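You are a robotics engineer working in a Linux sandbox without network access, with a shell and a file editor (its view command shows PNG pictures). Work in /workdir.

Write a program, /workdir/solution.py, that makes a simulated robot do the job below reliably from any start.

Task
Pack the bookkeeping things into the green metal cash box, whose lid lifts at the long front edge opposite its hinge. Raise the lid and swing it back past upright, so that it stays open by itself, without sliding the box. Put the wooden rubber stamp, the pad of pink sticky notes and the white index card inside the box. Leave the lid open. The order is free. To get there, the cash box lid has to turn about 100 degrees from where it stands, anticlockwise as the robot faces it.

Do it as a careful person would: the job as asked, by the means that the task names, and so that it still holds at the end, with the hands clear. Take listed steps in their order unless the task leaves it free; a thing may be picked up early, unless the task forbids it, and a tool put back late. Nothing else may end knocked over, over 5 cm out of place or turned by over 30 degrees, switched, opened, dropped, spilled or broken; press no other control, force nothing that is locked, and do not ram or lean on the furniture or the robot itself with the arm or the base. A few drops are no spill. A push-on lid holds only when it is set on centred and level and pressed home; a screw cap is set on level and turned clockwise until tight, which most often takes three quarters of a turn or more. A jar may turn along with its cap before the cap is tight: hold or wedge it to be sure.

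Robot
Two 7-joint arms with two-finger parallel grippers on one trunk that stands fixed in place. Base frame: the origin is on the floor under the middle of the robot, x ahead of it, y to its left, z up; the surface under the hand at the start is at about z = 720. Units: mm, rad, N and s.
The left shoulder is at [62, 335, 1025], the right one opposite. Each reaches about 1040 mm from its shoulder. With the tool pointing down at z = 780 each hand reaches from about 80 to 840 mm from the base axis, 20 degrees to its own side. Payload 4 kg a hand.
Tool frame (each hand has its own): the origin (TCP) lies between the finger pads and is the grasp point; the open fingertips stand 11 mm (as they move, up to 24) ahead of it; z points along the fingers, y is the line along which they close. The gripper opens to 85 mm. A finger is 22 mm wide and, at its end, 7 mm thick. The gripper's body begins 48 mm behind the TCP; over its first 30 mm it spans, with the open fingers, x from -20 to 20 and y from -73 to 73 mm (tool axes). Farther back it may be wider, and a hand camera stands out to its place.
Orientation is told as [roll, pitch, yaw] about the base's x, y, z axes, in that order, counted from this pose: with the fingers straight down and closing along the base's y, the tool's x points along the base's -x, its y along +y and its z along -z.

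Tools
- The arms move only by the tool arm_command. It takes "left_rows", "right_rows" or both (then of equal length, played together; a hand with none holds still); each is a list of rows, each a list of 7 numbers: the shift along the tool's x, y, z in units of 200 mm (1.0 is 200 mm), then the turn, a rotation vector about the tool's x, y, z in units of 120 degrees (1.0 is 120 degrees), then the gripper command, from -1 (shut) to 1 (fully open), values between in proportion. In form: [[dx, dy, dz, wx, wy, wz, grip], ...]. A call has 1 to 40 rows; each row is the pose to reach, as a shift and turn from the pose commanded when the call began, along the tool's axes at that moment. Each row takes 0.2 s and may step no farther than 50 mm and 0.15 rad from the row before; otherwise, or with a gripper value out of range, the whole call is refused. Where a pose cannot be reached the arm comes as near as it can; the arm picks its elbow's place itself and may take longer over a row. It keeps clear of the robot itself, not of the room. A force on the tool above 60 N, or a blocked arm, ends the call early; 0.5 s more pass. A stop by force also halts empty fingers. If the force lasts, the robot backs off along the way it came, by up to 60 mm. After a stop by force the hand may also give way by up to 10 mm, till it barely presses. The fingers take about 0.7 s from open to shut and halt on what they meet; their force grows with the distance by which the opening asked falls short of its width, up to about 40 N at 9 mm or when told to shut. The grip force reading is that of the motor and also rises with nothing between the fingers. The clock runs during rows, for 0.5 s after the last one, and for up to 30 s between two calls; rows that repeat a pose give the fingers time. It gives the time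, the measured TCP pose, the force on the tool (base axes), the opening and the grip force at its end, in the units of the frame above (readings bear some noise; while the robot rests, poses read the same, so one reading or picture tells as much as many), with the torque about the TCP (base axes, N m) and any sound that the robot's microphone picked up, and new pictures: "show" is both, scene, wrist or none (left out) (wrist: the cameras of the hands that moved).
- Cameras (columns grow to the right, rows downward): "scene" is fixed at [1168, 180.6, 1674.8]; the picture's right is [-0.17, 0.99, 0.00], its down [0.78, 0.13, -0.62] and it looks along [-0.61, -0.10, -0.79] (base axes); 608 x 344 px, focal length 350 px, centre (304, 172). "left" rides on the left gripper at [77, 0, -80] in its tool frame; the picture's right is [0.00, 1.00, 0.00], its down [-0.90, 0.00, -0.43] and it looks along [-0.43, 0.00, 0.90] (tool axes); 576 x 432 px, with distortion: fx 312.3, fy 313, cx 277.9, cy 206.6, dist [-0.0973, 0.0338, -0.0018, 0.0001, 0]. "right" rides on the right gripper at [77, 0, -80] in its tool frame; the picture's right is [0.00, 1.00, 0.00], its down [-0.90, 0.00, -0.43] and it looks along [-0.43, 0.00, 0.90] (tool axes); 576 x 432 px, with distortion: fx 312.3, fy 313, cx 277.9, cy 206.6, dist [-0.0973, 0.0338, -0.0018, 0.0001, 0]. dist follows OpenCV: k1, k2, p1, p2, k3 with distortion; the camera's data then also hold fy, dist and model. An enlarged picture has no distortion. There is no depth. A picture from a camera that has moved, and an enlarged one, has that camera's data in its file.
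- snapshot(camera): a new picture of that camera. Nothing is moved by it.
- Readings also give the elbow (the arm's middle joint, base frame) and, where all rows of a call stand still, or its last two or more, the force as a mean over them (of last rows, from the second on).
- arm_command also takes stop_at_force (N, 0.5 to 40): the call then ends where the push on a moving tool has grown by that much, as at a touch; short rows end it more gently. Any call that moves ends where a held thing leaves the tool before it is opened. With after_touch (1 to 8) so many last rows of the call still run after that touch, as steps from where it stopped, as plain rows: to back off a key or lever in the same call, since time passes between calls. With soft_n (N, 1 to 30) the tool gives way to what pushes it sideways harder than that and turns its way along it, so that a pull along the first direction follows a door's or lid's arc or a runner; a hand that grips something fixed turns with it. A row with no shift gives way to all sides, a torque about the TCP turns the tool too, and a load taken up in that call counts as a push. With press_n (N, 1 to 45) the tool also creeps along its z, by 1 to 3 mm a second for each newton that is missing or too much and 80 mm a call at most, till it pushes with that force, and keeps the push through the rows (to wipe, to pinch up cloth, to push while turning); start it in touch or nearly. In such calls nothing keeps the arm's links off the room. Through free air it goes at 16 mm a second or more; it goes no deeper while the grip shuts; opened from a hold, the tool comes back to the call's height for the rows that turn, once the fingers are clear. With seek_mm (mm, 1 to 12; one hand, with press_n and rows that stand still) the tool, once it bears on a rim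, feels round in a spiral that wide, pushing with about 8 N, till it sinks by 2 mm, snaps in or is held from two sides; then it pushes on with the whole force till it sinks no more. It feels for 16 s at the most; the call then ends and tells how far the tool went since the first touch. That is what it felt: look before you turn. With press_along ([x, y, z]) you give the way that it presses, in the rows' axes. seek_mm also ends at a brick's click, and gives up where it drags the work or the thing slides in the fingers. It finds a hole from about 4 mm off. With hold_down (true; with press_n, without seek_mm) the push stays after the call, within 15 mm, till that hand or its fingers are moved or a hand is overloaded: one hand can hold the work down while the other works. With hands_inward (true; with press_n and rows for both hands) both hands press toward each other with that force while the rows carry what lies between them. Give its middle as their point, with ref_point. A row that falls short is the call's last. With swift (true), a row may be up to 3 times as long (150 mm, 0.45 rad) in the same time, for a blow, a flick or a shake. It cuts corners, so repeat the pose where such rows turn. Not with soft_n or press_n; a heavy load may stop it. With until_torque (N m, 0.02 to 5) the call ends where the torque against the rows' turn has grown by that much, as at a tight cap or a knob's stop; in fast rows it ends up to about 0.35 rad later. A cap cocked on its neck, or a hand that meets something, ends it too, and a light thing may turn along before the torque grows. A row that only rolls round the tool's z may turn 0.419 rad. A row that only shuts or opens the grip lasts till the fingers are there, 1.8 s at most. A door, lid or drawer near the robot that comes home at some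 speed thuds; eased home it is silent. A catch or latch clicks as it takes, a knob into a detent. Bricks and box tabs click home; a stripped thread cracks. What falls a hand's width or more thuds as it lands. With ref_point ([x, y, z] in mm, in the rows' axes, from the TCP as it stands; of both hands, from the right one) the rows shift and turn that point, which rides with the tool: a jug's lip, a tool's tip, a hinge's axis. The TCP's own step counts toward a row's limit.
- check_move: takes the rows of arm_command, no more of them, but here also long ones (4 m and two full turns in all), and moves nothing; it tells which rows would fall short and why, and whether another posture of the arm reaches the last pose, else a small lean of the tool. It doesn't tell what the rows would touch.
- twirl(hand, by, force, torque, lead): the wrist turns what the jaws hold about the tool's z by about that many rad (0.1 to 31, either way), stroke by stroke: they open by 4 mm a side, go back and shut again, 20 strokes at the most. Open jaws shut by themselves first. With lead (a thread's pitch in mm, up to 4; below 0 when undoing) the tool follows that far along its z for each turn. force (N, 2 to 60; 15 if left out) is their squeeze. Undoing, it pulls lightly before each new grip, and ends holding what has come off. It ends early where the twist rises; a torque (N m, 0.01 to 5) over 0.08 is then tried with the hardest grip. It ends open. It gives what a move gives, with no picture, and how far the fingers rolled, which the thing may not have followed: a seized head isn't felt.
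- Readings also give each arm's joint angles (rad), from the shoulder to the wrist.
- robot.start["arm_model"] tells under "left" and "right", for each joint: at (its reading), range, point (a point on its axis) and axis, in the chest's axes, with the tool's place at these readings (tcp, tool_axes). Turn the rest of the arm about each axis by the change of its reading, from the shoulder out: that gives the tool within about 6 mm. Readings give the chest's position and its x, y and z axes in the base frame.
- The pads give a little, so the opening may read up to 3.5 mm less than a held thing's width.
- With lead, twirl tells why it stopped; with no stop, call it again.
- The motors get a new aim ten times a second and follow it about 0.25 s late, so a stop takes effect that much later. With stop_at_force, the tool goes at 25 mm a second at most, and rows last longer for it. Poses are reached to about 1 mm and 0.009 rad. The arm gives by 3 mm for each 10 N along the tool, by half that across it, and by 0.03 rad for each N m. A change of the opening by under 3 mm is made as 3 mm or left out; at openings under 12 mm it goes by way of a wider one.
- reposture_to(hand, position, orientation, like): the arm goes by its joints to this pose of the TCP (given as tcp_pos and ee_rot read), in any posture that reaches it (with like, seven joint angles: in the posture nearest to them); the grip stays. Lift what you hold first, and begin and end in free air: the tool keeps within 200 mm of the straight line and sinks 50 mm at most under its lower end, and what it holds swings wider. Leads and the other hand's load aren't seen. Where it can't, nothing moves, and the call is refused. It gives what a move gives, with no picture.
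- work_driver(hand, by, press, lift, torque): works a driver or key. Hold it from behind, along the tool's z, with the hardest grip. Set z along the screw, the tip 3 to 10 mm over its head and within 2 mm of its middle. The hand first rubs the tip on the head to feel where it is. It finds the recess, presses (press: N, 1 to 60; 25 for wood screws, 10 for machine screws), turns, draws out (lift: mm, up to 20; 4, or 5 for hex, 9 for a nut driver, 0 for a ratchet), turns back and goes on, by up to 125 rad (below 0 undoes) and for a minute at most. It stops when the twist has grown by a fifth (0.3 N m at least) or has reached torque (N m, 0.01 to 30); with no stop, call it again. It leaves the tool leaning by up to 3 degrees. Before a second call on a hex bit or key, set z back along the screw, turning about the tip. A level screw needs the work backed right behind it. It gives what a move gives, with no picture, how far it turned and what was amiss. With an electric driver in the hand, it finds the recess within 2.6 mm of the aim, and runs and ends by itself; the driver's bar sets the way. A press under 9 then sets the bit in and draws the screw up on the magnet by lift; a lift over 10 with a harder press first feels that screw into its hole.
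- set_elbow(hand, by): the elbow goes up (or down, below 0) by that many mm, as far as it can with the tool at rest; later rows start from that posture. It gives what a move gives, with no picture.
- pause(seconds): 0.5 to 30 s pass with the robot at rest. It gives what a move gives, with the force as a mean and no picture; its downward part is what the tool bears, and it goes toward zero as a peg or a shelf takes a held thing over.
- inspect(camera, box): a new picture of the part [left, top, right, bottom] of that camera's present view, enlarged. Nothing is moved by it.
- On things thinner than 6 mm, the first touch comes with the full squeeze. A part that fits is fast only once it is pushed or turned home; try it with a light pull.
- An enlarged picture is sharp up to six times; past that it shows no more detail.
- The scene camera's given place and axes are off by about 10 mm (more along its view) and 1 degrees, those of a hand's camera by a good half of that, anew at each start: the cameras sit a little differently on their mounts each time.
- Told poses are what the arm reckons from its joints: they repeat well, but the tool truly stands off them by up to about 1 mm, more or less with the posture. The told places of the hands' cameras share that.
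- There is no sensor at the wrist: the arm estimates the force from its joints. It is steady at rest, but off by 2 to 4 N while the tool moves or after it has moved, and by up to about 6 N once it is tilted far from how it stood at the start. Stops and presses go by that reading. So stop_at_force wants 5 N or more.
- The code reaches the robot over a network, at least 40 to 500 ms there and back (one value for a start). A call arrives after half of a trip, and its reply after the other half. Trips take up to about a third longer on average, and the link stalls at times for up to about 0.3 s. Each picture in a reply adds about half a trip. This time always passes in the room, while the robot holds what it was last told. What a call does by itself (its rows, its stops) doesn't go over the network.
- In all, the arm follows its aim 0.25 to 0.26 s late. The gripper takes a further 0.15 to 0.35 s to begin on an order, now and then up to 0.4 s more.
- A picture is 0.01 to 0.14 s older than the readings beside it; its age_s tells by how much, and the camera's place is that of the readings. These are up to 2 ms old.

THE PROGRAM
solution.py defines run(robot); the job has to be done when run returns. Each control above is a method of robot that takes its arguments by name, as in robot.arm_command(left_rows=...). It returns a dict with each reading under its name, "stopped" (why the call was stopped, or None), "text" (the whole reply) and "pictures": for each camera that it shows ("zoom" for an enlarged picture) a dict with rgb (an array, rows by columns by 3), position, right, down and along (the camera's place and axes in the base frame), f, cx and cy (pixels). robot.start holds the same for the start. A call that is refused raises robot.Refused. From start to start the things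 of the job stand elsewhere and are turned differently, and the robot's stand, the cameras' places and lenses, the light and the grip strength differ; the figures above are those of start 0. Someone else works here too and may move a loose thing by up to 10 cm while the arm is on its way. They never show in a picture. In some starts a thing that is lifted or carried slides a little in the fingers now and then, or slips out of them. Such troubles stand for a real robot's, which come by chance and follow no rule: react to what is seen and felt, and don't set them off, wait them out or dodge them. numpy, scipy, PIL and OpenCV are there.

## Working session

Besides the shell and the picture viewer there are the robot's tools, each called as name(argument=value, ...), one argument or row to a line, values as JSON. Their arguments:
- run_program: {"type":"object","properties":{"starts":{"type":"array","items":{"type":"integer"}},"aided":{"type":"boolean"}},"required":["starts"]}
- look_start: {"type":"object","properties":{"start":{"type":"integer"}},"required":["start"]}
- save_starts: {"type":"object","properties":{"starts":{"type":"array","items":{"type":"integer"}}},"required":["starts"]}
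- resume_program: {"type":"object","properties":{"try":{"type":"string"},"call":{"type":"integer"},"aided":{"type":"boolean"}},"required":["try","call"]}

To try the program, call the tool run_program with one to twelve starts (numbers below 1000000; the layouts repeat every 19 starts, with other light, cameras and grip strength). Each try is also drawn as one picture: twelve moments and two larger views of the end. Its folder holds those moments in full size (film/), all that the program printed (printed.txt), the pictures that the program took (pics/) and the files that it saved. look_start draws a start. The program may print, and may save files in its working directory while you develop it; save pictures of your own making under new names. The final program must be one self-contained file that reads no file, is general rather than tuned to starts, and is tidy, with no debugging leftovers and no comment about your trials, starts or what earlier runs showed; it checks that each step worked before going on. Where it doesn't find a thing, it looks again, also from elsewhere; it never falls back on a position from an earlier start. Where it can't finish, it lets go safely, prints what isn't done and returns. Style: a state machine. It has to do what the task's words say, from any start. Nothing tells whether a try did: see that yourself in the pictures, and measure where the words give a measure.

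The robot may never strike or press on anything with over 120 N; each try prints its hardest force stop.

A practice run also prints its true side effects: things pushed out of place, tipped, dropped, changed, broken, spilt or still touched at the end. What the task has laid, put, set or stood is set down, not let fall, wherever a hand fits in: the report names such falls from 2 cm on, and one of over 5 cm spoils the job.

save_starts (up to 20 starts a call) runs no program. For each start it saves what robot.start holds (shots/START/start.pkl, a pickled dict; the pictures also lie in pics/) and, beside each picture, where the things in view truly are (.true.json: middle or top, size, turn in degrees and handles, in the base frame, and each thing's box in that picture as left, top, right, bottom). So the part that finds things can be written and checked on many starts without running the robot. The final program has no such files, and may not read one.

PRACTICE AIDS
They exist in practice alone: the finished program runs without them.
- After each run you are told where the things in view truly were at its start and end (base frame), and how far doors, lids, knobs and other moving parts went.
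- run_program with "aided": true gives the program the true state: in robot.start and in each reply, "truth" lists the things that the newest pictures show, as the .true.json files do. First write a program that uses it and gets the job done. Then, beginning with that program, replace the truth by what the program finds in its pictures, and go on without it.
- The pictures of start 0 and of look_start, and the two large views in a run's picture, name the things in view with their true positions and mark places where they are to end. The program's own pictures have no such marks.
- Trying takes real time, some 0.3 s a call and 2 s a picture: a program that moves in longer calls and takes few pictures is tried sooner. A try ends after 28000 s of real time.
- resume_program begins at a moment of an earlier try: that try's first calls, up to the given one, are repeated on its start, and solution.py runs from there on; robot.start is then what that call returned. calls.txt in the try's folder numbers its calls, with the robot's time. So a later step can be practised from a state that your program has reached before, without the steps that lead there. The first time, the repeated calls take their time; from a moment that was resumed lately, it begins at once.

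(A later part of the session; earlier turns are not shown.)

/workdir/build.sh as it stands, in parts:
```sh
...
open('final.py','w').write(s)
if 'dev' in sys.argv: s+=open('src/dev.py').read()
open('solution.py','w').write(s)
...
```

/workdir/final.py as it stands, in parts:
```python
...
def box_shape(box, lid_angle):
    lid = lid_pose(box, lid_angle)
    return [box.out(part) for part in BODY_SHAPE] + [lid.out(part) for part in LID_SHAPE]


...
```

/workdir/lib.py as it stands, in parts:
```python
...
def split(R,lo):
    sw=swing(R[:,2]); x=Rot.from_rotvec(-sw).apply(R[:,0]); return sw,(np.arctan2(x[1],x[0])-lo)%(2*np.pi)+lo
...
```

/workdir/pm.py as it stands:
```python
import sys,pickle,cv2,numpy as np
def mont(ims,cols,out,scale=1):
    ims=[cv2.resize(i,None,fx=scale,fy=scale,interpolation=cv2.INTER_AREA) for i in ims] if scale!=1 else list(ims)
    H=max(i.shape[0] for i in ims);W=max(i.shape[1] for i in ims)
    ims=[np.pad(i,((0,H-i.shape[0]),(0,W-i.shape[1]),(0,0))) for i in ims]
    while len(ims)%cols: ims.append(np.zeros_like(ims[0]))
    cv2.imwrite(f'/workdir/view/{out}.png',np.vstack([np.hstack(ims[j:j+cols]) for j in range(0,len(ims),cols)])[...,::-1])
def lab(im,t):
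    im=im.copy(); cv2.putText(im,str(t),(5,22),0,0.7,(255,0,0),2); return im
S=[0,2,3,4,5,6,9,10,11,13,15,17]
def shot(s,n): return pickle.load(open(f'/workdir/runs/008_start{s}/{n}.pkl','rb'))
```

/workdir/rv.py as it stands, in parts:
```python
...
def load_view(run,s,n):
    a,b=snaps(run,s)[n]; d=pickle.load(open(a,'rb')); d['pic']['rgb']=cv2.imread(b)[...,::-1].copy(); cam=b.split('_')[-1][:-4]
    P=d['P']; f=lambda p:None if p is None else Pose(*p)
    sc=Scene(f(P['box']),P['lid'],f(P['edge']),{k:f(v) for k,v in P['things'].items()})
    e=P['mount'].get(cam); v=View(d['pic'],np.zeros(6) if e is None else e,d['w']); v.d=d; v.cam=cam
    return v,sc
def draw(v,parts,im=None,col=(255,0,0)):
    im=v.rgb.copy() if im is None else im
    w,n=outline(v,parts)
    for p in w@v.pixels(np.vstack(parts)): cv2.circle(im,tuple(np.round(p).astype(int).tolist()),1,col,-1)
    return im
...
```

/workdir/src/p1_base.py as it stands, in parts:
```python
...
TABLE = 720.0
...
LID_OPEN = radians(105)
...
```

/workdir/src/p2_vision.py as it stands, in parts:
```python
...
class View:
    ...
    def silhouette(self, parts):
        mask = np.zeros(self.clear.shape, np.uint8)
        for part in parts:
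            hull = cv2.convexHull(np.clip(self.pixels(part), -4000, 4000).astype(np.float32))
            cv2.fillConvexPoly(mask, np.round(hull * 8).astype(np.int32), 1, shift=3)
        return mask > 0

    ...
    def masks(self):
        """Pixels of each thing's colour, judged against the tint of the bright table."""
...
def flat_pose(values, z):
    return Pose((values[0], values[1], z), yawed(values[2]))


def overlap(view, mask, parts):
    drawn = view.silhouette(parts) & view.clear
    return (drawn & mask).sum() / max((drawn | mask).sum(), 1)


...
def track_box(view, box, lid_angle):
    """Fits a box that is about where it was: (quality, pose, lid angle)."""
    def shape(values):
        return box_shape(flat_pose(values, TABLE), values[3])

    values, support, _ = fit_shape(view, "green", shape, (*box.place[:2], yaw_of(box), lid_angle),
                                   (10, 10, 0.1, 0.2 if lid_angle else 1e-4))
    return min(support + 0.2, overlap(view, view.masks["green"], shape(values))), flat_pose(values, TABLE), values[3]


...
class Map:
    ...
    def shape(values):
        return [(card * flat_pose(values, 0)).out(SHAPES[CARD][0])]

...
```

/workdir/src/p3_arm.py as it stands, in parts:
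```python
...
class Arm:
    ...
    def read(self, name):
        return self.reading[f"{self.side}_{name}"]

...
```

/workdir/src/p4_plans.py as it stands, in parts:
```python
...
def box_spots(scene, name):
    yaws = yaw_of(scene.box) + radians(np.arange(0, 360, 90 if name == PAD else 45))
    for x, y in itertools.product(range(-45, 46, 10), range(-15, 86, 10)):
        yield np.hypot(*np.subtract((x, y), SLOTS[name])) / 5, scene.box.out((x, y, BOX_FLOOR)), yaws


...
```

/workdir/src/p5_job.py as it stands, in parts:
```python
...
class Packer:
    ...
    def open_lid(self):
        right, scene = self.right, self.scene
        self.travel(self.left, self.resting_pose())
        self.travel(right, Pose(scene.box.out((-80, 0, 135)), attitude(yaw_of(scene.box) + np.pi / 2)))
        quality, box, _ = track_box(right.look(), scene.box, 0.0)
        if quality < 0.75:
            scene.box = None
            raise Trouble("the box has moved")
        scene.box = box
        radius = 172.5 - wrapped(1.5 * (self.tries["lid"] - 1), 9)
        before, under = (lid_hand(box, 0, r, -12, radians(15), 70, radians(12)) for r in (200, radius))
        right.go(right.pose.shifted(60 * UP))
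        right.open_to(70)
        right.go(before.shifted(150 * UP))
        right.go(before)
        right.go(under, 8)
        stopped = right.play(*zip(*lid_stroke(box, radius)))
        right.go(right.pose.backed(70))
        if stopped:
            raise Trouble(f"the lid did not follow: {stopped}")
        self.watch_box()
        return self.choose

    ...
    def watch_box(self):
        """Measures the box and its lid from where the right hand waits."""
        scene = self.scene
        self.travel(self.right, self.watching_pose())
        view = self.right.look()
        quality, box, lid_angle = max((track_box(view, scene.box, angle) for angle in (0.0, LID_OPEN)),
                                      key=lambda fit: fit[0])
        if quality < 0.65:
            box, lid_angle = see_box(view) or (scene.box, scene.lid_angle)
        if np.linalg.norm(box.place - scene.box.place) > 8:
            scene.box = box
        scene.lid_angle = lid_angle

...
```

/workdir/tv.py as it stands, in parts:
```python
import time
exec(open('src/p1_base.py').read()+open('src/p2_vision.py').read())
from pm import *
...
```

```bash
cd /workdir && python3 lg.py 012 2 0 60 s | cut -c1-200; echo; python3 lg.py 012 1 0 200 s | cut -c1-200
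```

```text
STATE find_box None 
 #1 snap right  T:lid [518,-260,796],-0,None T:stamp [572,-101,759],-137,0 T:pad [572,150,725],-73,0 T:card [712,271,721],-43,0 T:box [520,-258,746],-45,0
 fit_mount [3.1 -2.8 7.3 0.3 0.3 0 ]
 track_box (0.64,[519.5,-259.2,720,44.8],0.0)
 #3 snap right 
 track_box (0.86,[520.1,-259,720,44.9],0.0)
STATE survey None 
 #6 snap left 
 fit_mount [2.1 -3.4 9 0.4 0.2 0.5]
 see_solid pad []
 #7 snap scene 
 see_solid pad [(0.87,[517.9,167.2,720,19.1],1.0)]
 #9 snap left 
 see_solid pad [(0.98,[570.8,149.9,720,17.3],1.0)]
 #11 snap left 
 see_solid pad [(0.98,[571.3,149.7,720,17.3],1.0)]
 see_solid stamp [(0.97,[571,-101.2,720,43.9],1.0)]
 see_table_edge [444.3 85.1 720 135.2]
 #13 snap left 
 see_table_edge [549.8 191.7 720 135.2]
STATE find_parking stamp 
 #15 snap left 
STATE locate stamp 
 #17 snap left 
 see_solid stamp [(0.95,[571.4,-101.5,720,43.4],1.0)]
STATE grasp stamp 
 #19 snap left 
 see_solid stamp [(0.96,[572.1,-101.9,720,45.1],1.0)]
 #21 snap left 
 see_solid stamp [(0.96,[572.7,-101.9,720,44.6],1.0)]
 #23 arm_ l n=7 stop_at [572.6,-101.7,787.6] F [-0.4,-0.7,0.6] w 85.1 0.1
STATE set_down stamp 
 #27 arm_ l n=13 stop_at [372,-96.4,799.7] F [-0.9,0.2,-1.6] w 31.2 27.0
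 #28 arm_ l n=9 stop_at [371.5,-96.8,788.7] F [-0.8,0.2,-0.2] w 31.2 27.1 stopped in row 9 (left hand): the force on the tool changed by as much as was asked; the commanded pose now lies on the rows l
STATE check stamp 
 #32 snap left  T:stamp [371,-97,759],-136,0
 see_solid stamp [(0.93,[370.3,-97.8,720,-136.9],1.0)]
STATE open_lid pad 
 #35 snap right 
 track_box (0.74,[520.5,-257.9,720,44.6],-0.0)
TROUBLE open_lid the box has moved
STATE recover pad 
STATE find_box pad 
 #38 snap right 
 track_box (0.7,[498,-226.3,720,45.5],0.0)
 #40 snap right 
 track_box (0.81,[520.1,-258.4,720,45 ],0.0)
STATE open_lid pad 
 #44 snap right 
 track_box (0.74,[520.2,-258.1,720,44.7],-0.0)
TROUBLE open_lid the box has moved
STATE recover pad 
STATE find_box pad 
 #47 snap right 
 #48 snap scene 
 track_box (0.86,[468.6,-257.1,720,45.7],0.0)
 #50 snap right 
 track_box (0.82,[520.2,-258.4,720,45 ],0.0)
STATE open_lid pad 
 #53 snap right 
 track_box (0.74,[520.6,-258.4,720,44.6],-0.0)
TROUBLE open_lid the box has moved
STATE recover pad 
STATE find_box pad 
 #56 snap right 
 track_box (0.7,[476.7,-205.5,720,45.1],-0.0)
 #58 snap right 
 track_box (0.77,[520,-258.3,720,45 ],0.0)
STATE open_lid pad 

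STATE find_box None 
 #1 snap right  T:lid [483,-224,796],-0,None T:stamp [594,-33,759],-6,0 T:pad [491,153,725],39,0 T:card [636,152,721],-52,0 T:box [484,-223,746],-45,0
 fit_mount [-3.5 3.1 -1.3 0.1 0 0.6]
 track_box (0.63,[486.1,-222.9,720,45 ],-0.0)
 #3 snap right 
 track_box (0.96,[485.7,-222.3,720,45 ],-0.0)
STATE survey None 
 #6 snap left 
 fit_mount [-0.6 -0.2 13.3 0.2 0 -0.1]
 see_solid pad [(0.96,[491.2,152.1,720,39.3],1.0)]
 see_solid stamp [(0.96,[592.7,-33.3,720,173.1],1.0)]
 see_table_edge [412.1 122.2 720 134.5]
 #8 snap left 
 see_table_edge [517.2 229.2 720 134.8]
STATE open_lid pad 
 #12 snap right 
 track_box (0.86,[485.6,-222.7,720,45 ],-0.0)
 #22 snap right  T:lid [576,-131,854],105,None
 track_box (0.41,[483.6,-223.8,720,45 ],-0.0)
 track_box (0.87,[483.2,-224.5,720,46.1],111.3)
STATE locate pad 
 #24 snap left 
 see_solid pad [(0.96,[491.7,153.1,720,39.4],1.0)]
STATE grasp pad 
 #26 snap left 
 see_solid pad [(0.98,[491.5,153.1,720,39.4],1.0)]
 #28 snap left  T:pad [526,111,725],40,0
 see_solid pad [(0.93,[526.2,111.5,720,39.5],1.0)]
TROUBLE grasp the pad has moved
STATE recover pad 
STATE locate pad 
 #34 snap left 
 see_solid pad [(0.97,[526.8,111.7,720,39.4],1.0)]
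 #36 snap left 
 see_solid pad [(0.97,[527.1,111.7,720,39.5],1.0)]
STATE grasp pad 
 #38 snap left 
 see_solid pad [(0.99,[526.8,111.5,720,39.4],1.0)]
 #40 snap left 
 see_solid pad [(0.99,[526.3,111.6,720,39.3],1.0)]
 #42 arm_ l n=7 stop_at [526.4,111.8,735.8] F [-1.7,0.1,0.9] w 85.2 0.1
STATE set_down pad 
 #45 snap right  T:pad [527,111,800],39,0
 track_box (0.38,[483.9,-223.6,720,45 ],-0.0)
 track_box (0.85,[483.7,-224.1,720,45.8],108.3)
 #48 arm_ l n=13 stop_at [457.4,-215.3,752.4] F [-0.7,1,-0.7] w 76.0 36.4
 #49 arm_ l n=9 stop_at [457,-215.9,746] F [-1.6,1.2,1] w 76.0 36.4 stopped in row 8 (left hand): the force on the tool changed by as much as was asked; the commanded pose now lies on the rows line,as
STATE check pad 
 #53 snap left  T:pad [457,-215,729],-45,0
 see_solid pad [(0.99,[457.4,-215.3,724,45 ],1.0)]
STATE locate card 
 #54 snap scene 
 see_card [(1,[625.5,157.9,720,128.5],1.0)]
 #57 snap left 
 see_card [(1,[636.8,152.7,720,127.5],1.0)]
 see_table_edge [539 250.2 720 135.1]
STATE slide_card card 
 #59 snap left 
 see_card [(1,[636.5,152.4,720,127.3],1.0)]
 #62 arm_ l n=13 stop_at [656.6,138,747.9] F [1.3,2.3,1.5] w 16.0 0.0 stopped in row 9 (left hand): the force on the tool changed by as much as was asked; the commanded pose now lies on the rows line,
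 #66 snap left  T:card [561,227,721],-53,0
 see_card [(1,[561.8,227.9,720,127.4],1.0)]
 see_table_edge [538.8 250.9 720 135 ]
 #68 snap left 
 see_card [(1,[561.4,228,720,127.3],1.0)]
 #71 arm_ l n=12 stop_at [581.6,213.2,747.8] F [0.9,0.7,1.5] w 16.4 0.1 stopped in row 8 (left hand): the force on the tool changed by as much as was asked; the commanded pose now lies on the rows lin
 #75 snap left  T:card [549,241,721],-53,0
 see_card [(1,[549.7,242,720,127.4],1.0)]
 see_table_edge [539.6 252.2 720 134.9]
STATE pinch_card card 
 #80 arm_ l n=20 stop_at [517.1,280.5,722.1] F [-3.4,0.1,4.8] w 30.4 0.1
STATE lay_card card 
 #84 snap right  T:card [587,202,851],-53,25
 track_box (0.35,[483.5,-223.8,720,45.1],-0.0)
 track_box (0.82,[484.2,-224,720,46.4],111.5)
 #87 snap right  T:card [532,-269,851],-45,51
 track_held_card [-3 1 0 0.3]
 #89 arm_ l n=16 stop_at [507.5,-245.7,817.1] F [-1,0.2,0.9] w 2.4 31.3
STATE check card 
 #97 snap left  T:card [513,-249,732],-45,7
 see_card [(0.73,[515,-247.4,724,133.2],1.0)]
STATE locate stamp 
 #99 snap left 
 see_solid stamp [(0.98,[594.3,-30.3,720,-6.5],1.0)]
STATE grasp stamp 
 #101 snap left 
 see_solid stamp [(0.97,[594.9,-30.4,720,-6.4],1.0)]
 #103 snap left 
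 see_solid stamp [(0.93,[595.1,-30.4,720,-6.3],1.0)]
 #105 arm_ l n=7 stop_at [596.4,-29.8,788.1] F [0.5,0.4,2.5] w 84.8 0.1
STATE set_down stamp 
 #108 snap right  T:stamp [594,-32,834],-6,0
 track_box (0.29,[484.8,-223.1,720,44.5],-0.0)
 track_box (0.76,[484.7,-223.1,720,45.9],108.8)
 #111 arm_ l n=13 stop_at [456.3,-146,803.7] F [-1.5,2.7,0.9] w 31.2 36.6
 #112 arm_ l n=9 stop_at [456.8,-146.7,792.2] F [0.1,2.2,0.3] w 31.2 36.5 stopped in row 9 (left hand): the force on the tool changed by as much as was asked; the commanded pose now lies on the rows l
STATE check stamp 
 #116 snap left  T:stamp [459,-142,763],-180,0
 see_solid stamp [(0.75,[459.8,-142,724,4.5],1.0)]
STATE review stamp 
 #118 snap left 
 see_solid pad [(0.6,[456.8,-215.4,724,45.1],1.0)]
 #120 snap left 
 see_card [(0.74,[514.5,-247.5,724,133.3],1.0)]
 #122 snap left 
 see_solid stamp [(0.92,[459.5,-142.2,724,-179.3],1.0)]
 #124 snap right 
 track_box (0.27,[484,-223.9,720,45 ],-0.0)
 track_box (0.73,[483.9,-224,720,46 ],109.6)
STATE finish stamp 
STATE report stamp 
END cpu 12.700650415 {box: 1,survey: 1,lid: 1,pad: 2,recover: 1,card: 1,stamp: 1,review: 1}
```

View /workdir/runs/012_start1/film.png

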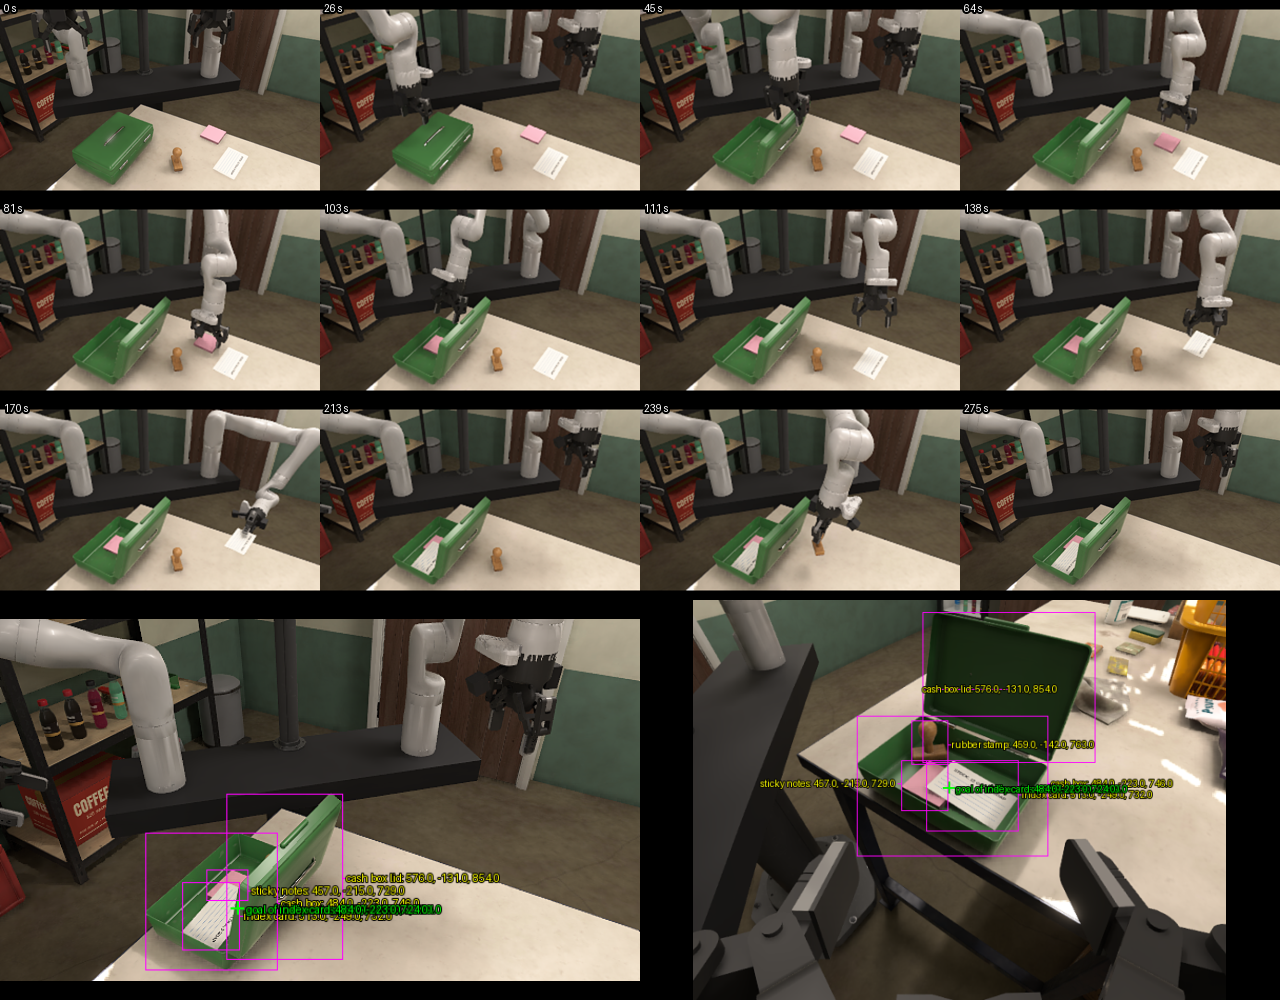

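```bash
cd /workdir && cat > t8.py <<'EOF'
from rv import *
ims=[]
for a in sys.argv[1:]:
    run,s,n=a.split(':'); v,sc=load_view(run,int(s),int(n))
    q,b,ang=track_box(v,sc.box,sc.lid_angle)
    sh=box_shape(b,ang)
    print(a,q,overlap(v,v.masks['green'],sh),np.degrees(ang))
    ims.append(lab(draw(v,sh),a)); ims.append((np.dstack([v.masks['green']&v.clear,v.silhouette(sh)&v.clear,~v.clear])*200).astype(np.uint8))
mont(ims,4,'a',0.75)
EOF
python3 t8.py 012:2:35 012:2:58 012:1:124 012:1:12
```

```text
012:2:35 0.7368471166663781 0.7368471166663781 -0.5858003539825716Traceback (most recent call last):
  File "/workdir/t8.py", line 5, in <module>
    q,b,ang=track_box(v,sc.box,sc.lid_angle)
            ~~~~~~~~~^^^^^^^^^^^^^^^^^^^^^^^
  File "<string>", line 430, in track_box
AttributeError: 'NoneType' object has no attribute 'place'
```

View /workdir/view/a.png

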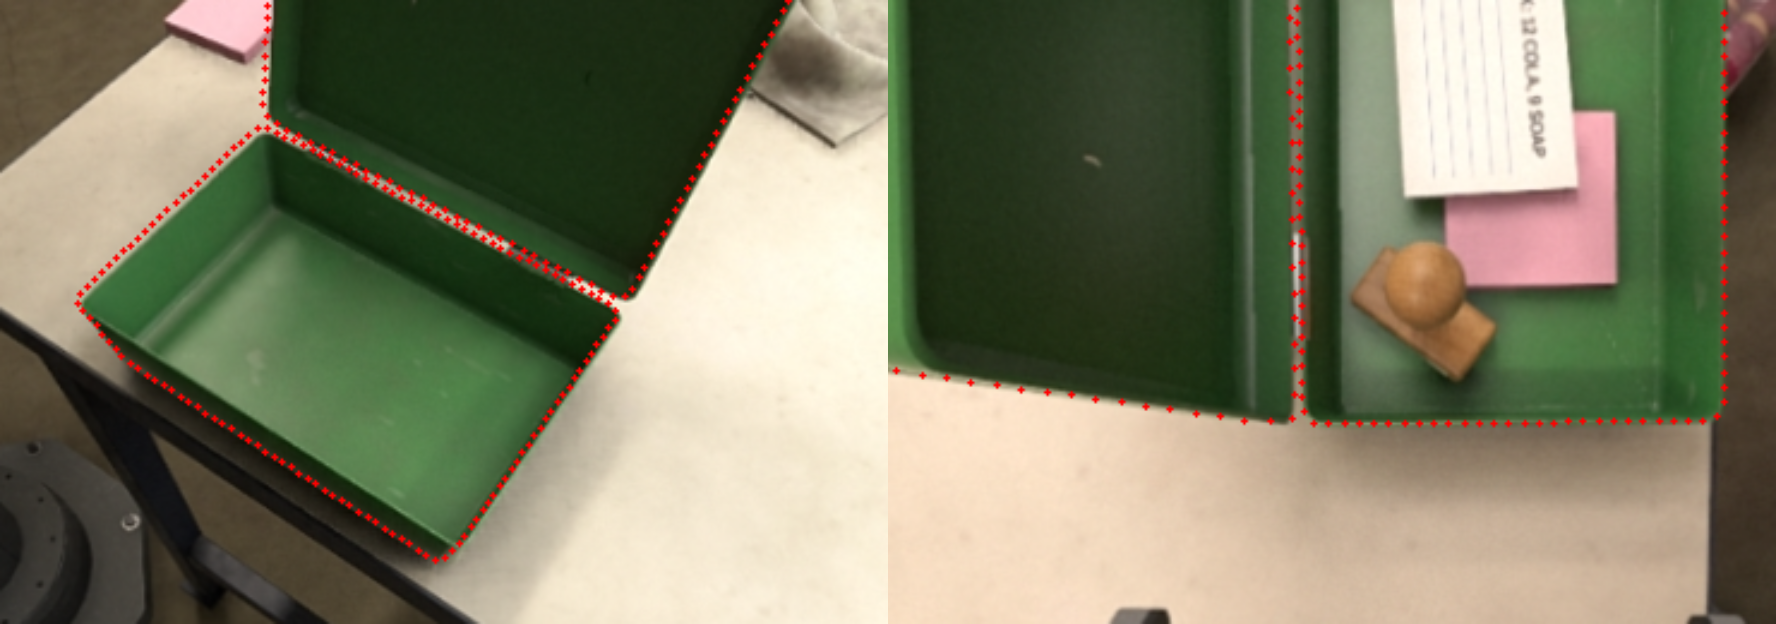

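```bash
cd /workdir && rm view/a.png; python3 t8.py 012:2:35 012:1:22 012:1:124 012:1:12
```

```text
012:2:35 0.7368471166663781 0.7368471166663781 -0.5858003539825716
012:1:22 0.3869971181556196 0.3869971181556196 -44.81240990954936
012:1:124 0.7348486589598032 0.7348486589598032 109.66450268128114
012:1:12 0.8597193835275921 0.8597193835275921 -0.15117445834893306
```

View /workdir/view/a.png

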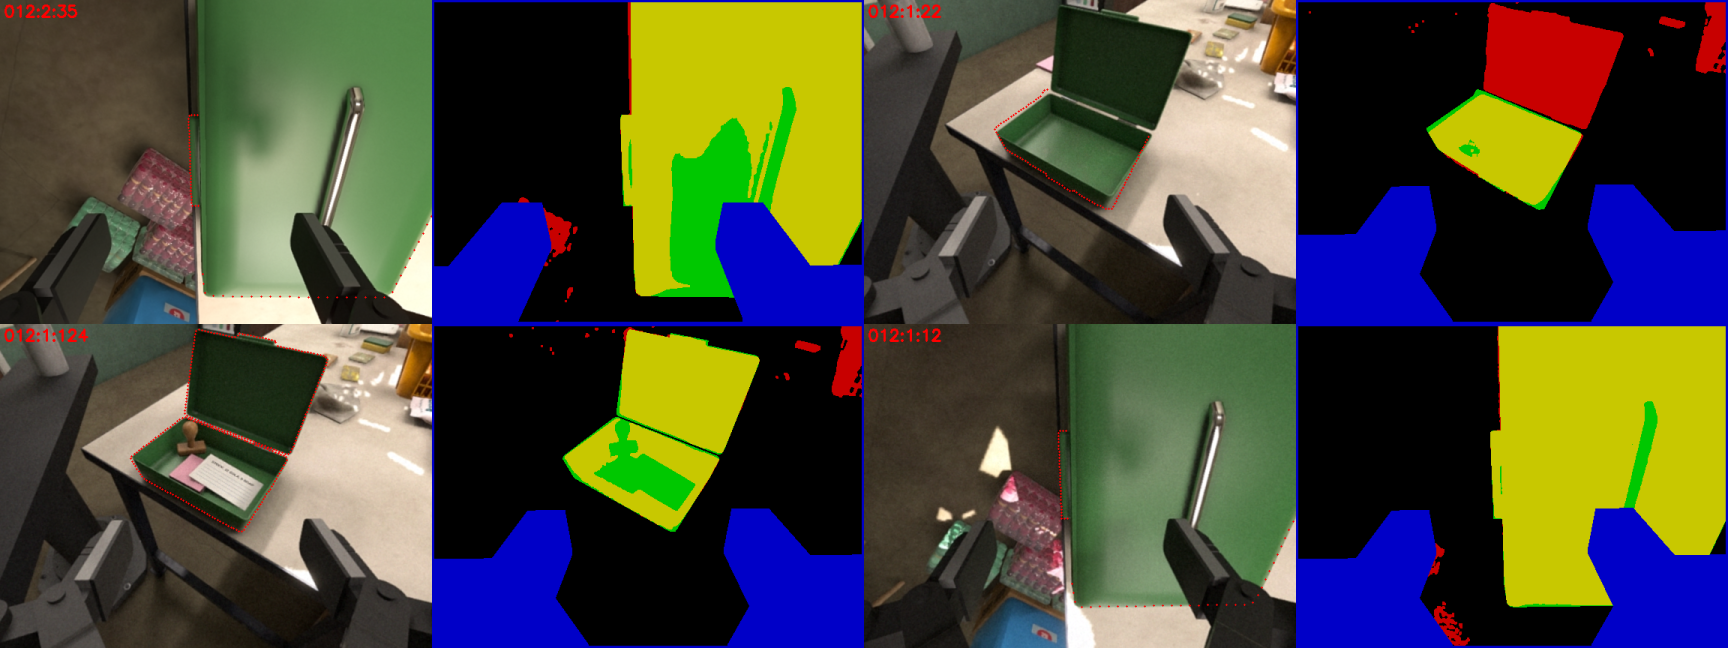

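```bash
cd /workdir && cat > ed.py <<'EOF'
V,A,P,J,B,D='src/p2_vision.py','src/p3_arm.py','src/p4_plans.py','src/p5_job.py','src/p1_base.py','src/dev.py'
def sub(f,a,b):
    s=open(f).read(); assert s.count(a)==1,(f,s.count(a),a); open(f,'w').write(s.replace(a,b))
EOF
python3 - <<'EOF'
from ed import *
sub(V,'''    return min(support + 0.2, overlap(view, view.masks["green"], shape(values))), flat_pose(values, TABLE), values[3]''',
'''    quality = support * overlap(view, view.masks["green"], shape(values))
    return quality, flat_pose(values, TABLE), min(values[3], LID_OPEN)''')
sub(J,'if quality < 0.75:','if quality < 0.45:')
sub(J,'if quality < 0.65:','if quality < 0.33:')
sub(P,'SLOTS[name])) / 5,','SLOTS[name])) / 2.5,')
EOF
./build.sh dev
```

```text
1482 solution.py
```

run_program(
  starts=[2,3,4,5,6,7,8,9,10],
  aided=true,
)

```text
start 2: the program ran to its end; ended at 287 s after 146 calls; force stops 0; side effects: none; picture: runs/013_start2/film.png
truly, at the start (base frame, mm): cash box lid middle [518.0, -260.0, 796.0], turned to -0.0 degrees (shut 0.0, open 105.0); rubber stamp middle [572.0, -101.0, 759.0], turned -137.0 degrees; sticky notes middle [572.0, 150.0, 725.0], turned -73.0 degrees; index card middle [712.0, 271.0, 721.0], turned -43.0 degrees; cash box middle [520.0, -258.0, 746.0], turned -45.0 degrees
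truly, at the end (base frame, mm): cash box lid middle [612.0, -166.0, 854.0], turned to 105.0 degrees (shut 0.0, open 105.0); rubber stamp middle [445.0, -243.0, 763.0], turned 135.0 degrees; cash box top [520.0, -258.0, 724.0], turned -45.0 degrees; sticky notes middle [514.0, -216.0, 729.0], turned 135.0 degrees; index card middle [548.0, -286.0, 731.0], turned -45.0 degrees; cash box middle [520.0, -258.0, 746.0], turned -45.0 degrees
truly, parts that move: cash box lid turns from 0 (shut) to 105 (open) degrees: -0 at the start, -0 to 105 on the way, 105 at the end
The lid is open and all three things are in the box.

start 3: the program ran to its end; ended at 236 s after 114 calls; force stops 0; side effects: none; picture: runs/013_start3/film.png
truly, at the start (base frame, mm): cash box lid middle [518.0, -189.0, 796.0], turned to -0.0 degrees (shut 0.0, open 105.0); rubber stamp middle [648.0, 11.0, 759.0], turned -39.0 degrees; sticky notes middle [421.0, 64.0, 725.0], turned 20.0 degrees; index card middle [751.0, 205.0, 721.0], turned 115.0 degrees; cash box middle [520.0, -187.0, 746.0], turned -45.0 degrees
truly, at the end (base frame, mm): cash box lid middle [612.0, -96.0, 854.0], turned to 105.0 degrees (shut 0.0, open 105.0); rubber stamp middle [511.0, -113.0, 763.0], turned 135.0 degrees; cash box top [520.0, -187.0, 724.0], turned -45.0 degrees; sticky notes middle [489.0, -178.0, 729.0], turned -135.0 degrees; index card middle [548.0, -215.0, 732.0], turned 135.0 degrees; cash box middle [520.0, -187.0, 746.0], turned -45.0 degrees
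truly, parts that move: cash box lid turns from 0 (shut) to 105 (open) degrees: -0 at the start, -0 to 105 on the way, 105 at the end
The lid is open and all three things are in the box.

start 4: the program ran to its end; ended at 376 s after 261 calls; force stops 0; side effects: none; picture: runs/013_start4/film.png
truly, at the start (base frame, mm): cash box lid middle [553.0, -154.0, 796.0], turned to -0.0 degrees (shut 0.0, open 105.0); rubber stamp middle [712.0, 234.0, 759.0], turned -169.0 degrees; sticky notes middle [549.0, 141.0, 725.0], turned 33.0 degrees; index card middle [841.0, 306.0, 721.0], turned -110.0 degrees; cash box middle [555.0, -152.0, 746.0], turned -45.0 degrees
truly, at the end (base frame, mm): cash box lid middle [647.0, -60.0, 854.0], turned to 105.0 degrees (shut 0.0, open 105.0); rubber stamp middle [713.0, 237.0, 759.0], turned -170.0 degrees; cash box top [555.0, -152.0, 724.0], turned -45.0 degrees; sticky notes middle [528.0, -144.0, 729.0], turned -136.0 degrees; index card middle [841.0, 306.0, 721.0], turned -110.0 degrees; cash box middle [555.0, -152.0, 746.0], turned -45.0 degrees
truly, parts that move: cash box lid turns from 0 (shut) to 105 (open) degrees: -0 at the start, -0 to 105 on the way, 105 at the end
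slide_card: the card has moved
slide_card: the card has moved
slide_card: the card has moved
slide_card: the card has moved
slide_card: the card has moved
slide_card: the card has moved
set_down: there is no room to set the rubber stamp down
set_down: there is no room to set the rubber stamp down
set_down: there is no room to set the rubber stamp down
set_down: there is no room to set the rubber stamp down
set_down: there is no room to set the rubber stamp down
set_down: there is no room to set the rubber stamp down
set_down: there is no room to set the rubber stamp down
set_down: there is no room to set the rubber stamp down
set_down: there is no room to set the rubber stamp down
Not done: the index card was not seen in the box; the rubber stamp was not seen in the box

start 5: the program ran to its end; ended at 225 s after 110 calls; force stops 0; side effects: none; picture: runs/013_start5/film.png
truly, at the start (base frame, mm): cash box lid middle [518.0, -189.0, 796.0], turned to -0.0 degrees (shut 0.0, open 105.0); rubber stamp middle [567.0, 228.0, 759.0], turned -156.0 degrees; sticky notes middle [546.0, 7.0, 725.0], turned -95.0 degrees; index card middle [747.0, 331.0, 721.0], turned 102.0 degrees; cash box middle [520.0, -187.0, 746.0], turned -45.0 degrees
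truly, at the end (base frame, mm): cash box lid middle [613.0, -94.0, 854.0], turned to 105.0 degrees (shut 0.0, open 105.0); rubber stamp middle [567.0, 228.0, 759.0], turned -156.0 degrees; cash box top [521.0, -186.0, 724.0], turned -45.0 degrees; sticky notes middle [356.0, -39.0, 725.0], turned -45.0 degrees; index card middle [747.0, 331.0, 721.0], turned 102.0 degrees; cash box middle [521.0, -186.0, 746.0], turned -45.0 degrees
truly, parts that move: cash box lid turns from 0 (shut) to 105 (open) degrees: -0 at the start, -0 to 105 on the way, 105 at the end
open_lid: the right arm fell short
open_lid: the right arm fell short
open_lid: the right arm fell short
open_lid: the right arm fell short
open_lid: the right arm fell short
open_lid: the right arm fell short
Not done: the lid is not open; the sticky notes was not seen in the box; the index card was not seen in the box; the rubber stamp was not seen in the box

start 6: the program ran to its end; ended at 469 s after 222 calls; force stops 0; side effects: none; picture: runs/013_start6/film.png
truly, at the start (base frame, mm): cash box lid middle [553.0, -224.0, 796.0], turned to -0.0 degrees (shut 0.0, open 105.0); rubber stamp middle [713.0, 42.0, 759.0], turned -161.0 degrees; sticky notes middle [590.0, 184.0, 725.0], turned -171.0 degrees; index card middle [738.0, 298.0, 721.0], turned 64.0 degrees; cash box middle [555.0, -223.0, 746.0], turned -45.0 degrees
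truly, at the end (base frame, mm): cash box lid middle [647.0, -131.0, 854.0], turned to 105.0 degrees (shut 0.0, open 105.0); rubber stamp middle [714.0, 43.0, 759.0], turned -161.0 degrees; cash box top [555.0, -223.0, 724.0], turned -45.0 degrees; sticky notes middle [529.0, -202.0, 729.0], turned 45.0 degrees; index card middle [604.0, -269.0, 725.0], turned 45.0 degrees; cash box middle [555.0, -223.0, 746.0], turned -45.0 degrees
truly, parts that move: cash box lid turns from 0 (shut) to 105 (open) degrees: -0 at the start, -0 to 105 on the way, 105 at the end
set_down: there is no room to set the rubber stamp down
set_down: there is no room to set the rubber stamp down
set_down: there is no room to set the rubber stamp down
set_down: there is no room to set the rubber stamp down
set_down: there is no room to set the rubber stamp down
set_down: there is no room to set the rubber stamp down
set_down: there is no room to set the rubber stamp down
set_down: there is no room to set the rubber stamp down
set_down: there is no room to set the rubber stamp down
Not done: the rubber stamp was not seen in the box

start 7: the program ran to its end; ended at 397 s after 266 calls; force stops 0; side effects: none; picture: runs/013_start7/film.png
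truly, at the start (base frame, mm): cash box lid middle [483.0, -224.0, 796.0], turned to -0.0 degrees (shut 0.0, open 105.0); rubber stamp middle [705.0, 115.0, 759.0], turned 29.0 degrees; sticky notes middle [468.0, 82.0, 725.0], turned -115.0 degrees; index card middle [610.0, 253.0, 721.0], turned -110.0 degrees; cash box middle [484.0, -223.0, 746.0], turned -45.0 degrees
truly, at the end (base frame, mm): cash box lid middle [576.0, -131.0, 854.0], turned to 105.0 degrees (shut 0.0, open 105.0); rubber stamp middle [541.0, 196.0, 736.0], turned -34.0 degrees; cash box top [484.0, -223.0, 724.0], turned -45.0 degrees; sticky notes middle [454.0, -213.0, 729.0], turned 135.0 degrees; index card middle [585.0, 278.0, 721.0], turned -109.0 degrees; cash box middle [484.0, -223.0, 746.0], turned -45.0 degrees
truly, parts that move: cash box lid turns from 0 (shut) to 105 (open) degrees: -0 at the start, -0 to 105 on the way, 105 at the end
pinch_card: it found no way there; nothing moved
pinch_card: it found no way there; nothing moved
pinch_card: it found no way there; nothing moved
pinch_card: it found no way there; nothing moved
pinch_card: it found no way there; nothing moved
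pinch_card: it found no way there; nothing moved
set_down: the left arm stopped: stopped in row 12 (left hand): the held thing left the tool; the commanded pose is now the measured one
check: the rubber stamp is not where it was put
locate: the rubber stamp was not found
locate: the rubber stamp was not found
locate: the rubber stamp was not found
locate: the rubber stamp was not found
locate: the rubber stamp was not found
Not done: the index card was not seen in the box; the rubber stamp was not seen in the box

start 8: the program ran to its end; ended at 270 s after 146 calls; force stops 0; side effects: notes was dropped, not set down; sticky notes was let fall 7 cm into its place; picture: runs/013_start8/film.png
truly, at the start (base frame, mm): cash box lid middle [518.0, -189.0, 796.0], turned to -0.0 degrees (shut 0.0, open 105.0); rubber stamp middle [658.0, 146.0, 759.0], turned -121.0 degrees; sticky notes middle [561.0, 194.0, 725.0], turned 112.0 degrees; index card middle [763.0, 353.0, 721.0], turned -150.0 degrees
truly, at the end (base frame, mm): cash box lid middle [612.0, -96.0, 854.0], turned to 105.0 degrees (shut 0.0, open 105.0); rubber stamp middle [514.0, -116.0, 763.0], turned 134.0 degrees; cash box top [520.0, -187.0, 724.0], turned -45.0 degrees; sticky notes middle [480.0, -167.0, 729.0], turned -47.0 degrees; index card middle [566.0, -240.0, 725.0], turned -134.0 degrees; cash box middle [520.0, -187.0, 746.0], turned -45.0 degrees
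truly, parts that move: cash box lid turns from 0 (shut) to 105 (open) degrees: -0 at the start, -0 to 105 on the way, 105 at the end
set_down: the left arm stopped: stopped in row 9 (left hand): the held thing left the tool; the commanded pose is now the measured one
set_down: the left arm stopped: stopped in row 26 (left hand): the held thing left the tool; the commanded pose is now the measured one
The lid is open and all three things are in the box.

start 9: the program ran to its end; ended at 149 s after 68 calls; force stops 0; side effects: none; picture: runs/013_start9/film.png
truly, at the start (base frame, mm): cash box lid middle [518.0, -189.0, 796.0], turned to -0.0 degrees (shut 0.0, open 105.0); rubber stamp middle [647.0, 61.0, 759.0], turned 34.0 degrees; sticky notes middle [348.0, 1.0, 725.0], turned -117.0 degrees; index card middle [728.0, 334.0, 721.0], turned -111.0 degrees; cash box middle [520.0, -187.0, 746.0], turned -45.0 degrees
truly, at the end (base frame, mm): cash box lid middle [612.0, -96.0, 854.0], turned to 105.0 degrees (shut 0.0, open 105.0); rubber stamp middle [647.0, 61.0, 759.0], turned 34.0 degrees; cash box top [520.0, -187.0, 724.0], turned -45.0 degrees; sticky notes middle [348.0, 1.0, 725.0], turned -117.0 degrees; index card middle [728.0, 334.0, 721.0], turned -111.0 degrees; cash box middle [520.0, -187.0, 746.0], turned -45.0 degrees
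truly, parts that move: cash box lid turns from 0 (shut) to 105 (open) degrees: -0 at the start, -0 to 105 on the way, 105 at the end
open_lid: the right arm fell short
open_lid: the box has moved
open_lid: the box has moved
open_lid: the box has moved
open_lid: the box has moved
open_lid: the box has moved
Not done: the lid is not open; the sticky notes was not seen in the box; the index card was not seen in the box; the rubber stamp was not seen in the box

start 10: the program ran to its end; ended at 274 s after 131 calls; force stops 0; side effects: none; picture: runs/013_start10/film.png
truly, at the start (base frame, mm): cash box lid middle [518.0, -189.0, 796.0], turned to -0.0 degrees (shut 0.0, open 105.0); rubber stamp middle [630.0, 12.0, 759.0], turned 143.0 degrees; sticky notes middle [637.0, 169.0, 725.0], turned 61.0 degrees; index card middle [704.0, 329.0, 721.0], turned 38.0 degrees; cash box middle [520.0, -187.0, 746.0], turned -45.0 degrees
truly, at the end (base frame, mm): cash box lid middle [612.0, -96.0, 854.0], turned to 105.0 degrees (shut 0.0, open 105.0); rubber stamp middle [512.0, -116.0, 763.0], turned -45.0 degrees; cash box top [520.0, -187.0, 724.0], turned -45.0 degrees; sticky notes middle [490.0, -180.0, 729.0], turned -45.0 degrees; index card middle [562.0, -235.0, 725.0], turned 46.0 degrees; cash box middle [520.0, -187.0, 746.0], turned -45.0 degrees
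truly, parts that move: cash box lid turns from 0 (shut) to 105 (open) degrees: -0 at the start, -0 to 105 on the way, 105 at the end
The lid is open and all three things are in the box.
```

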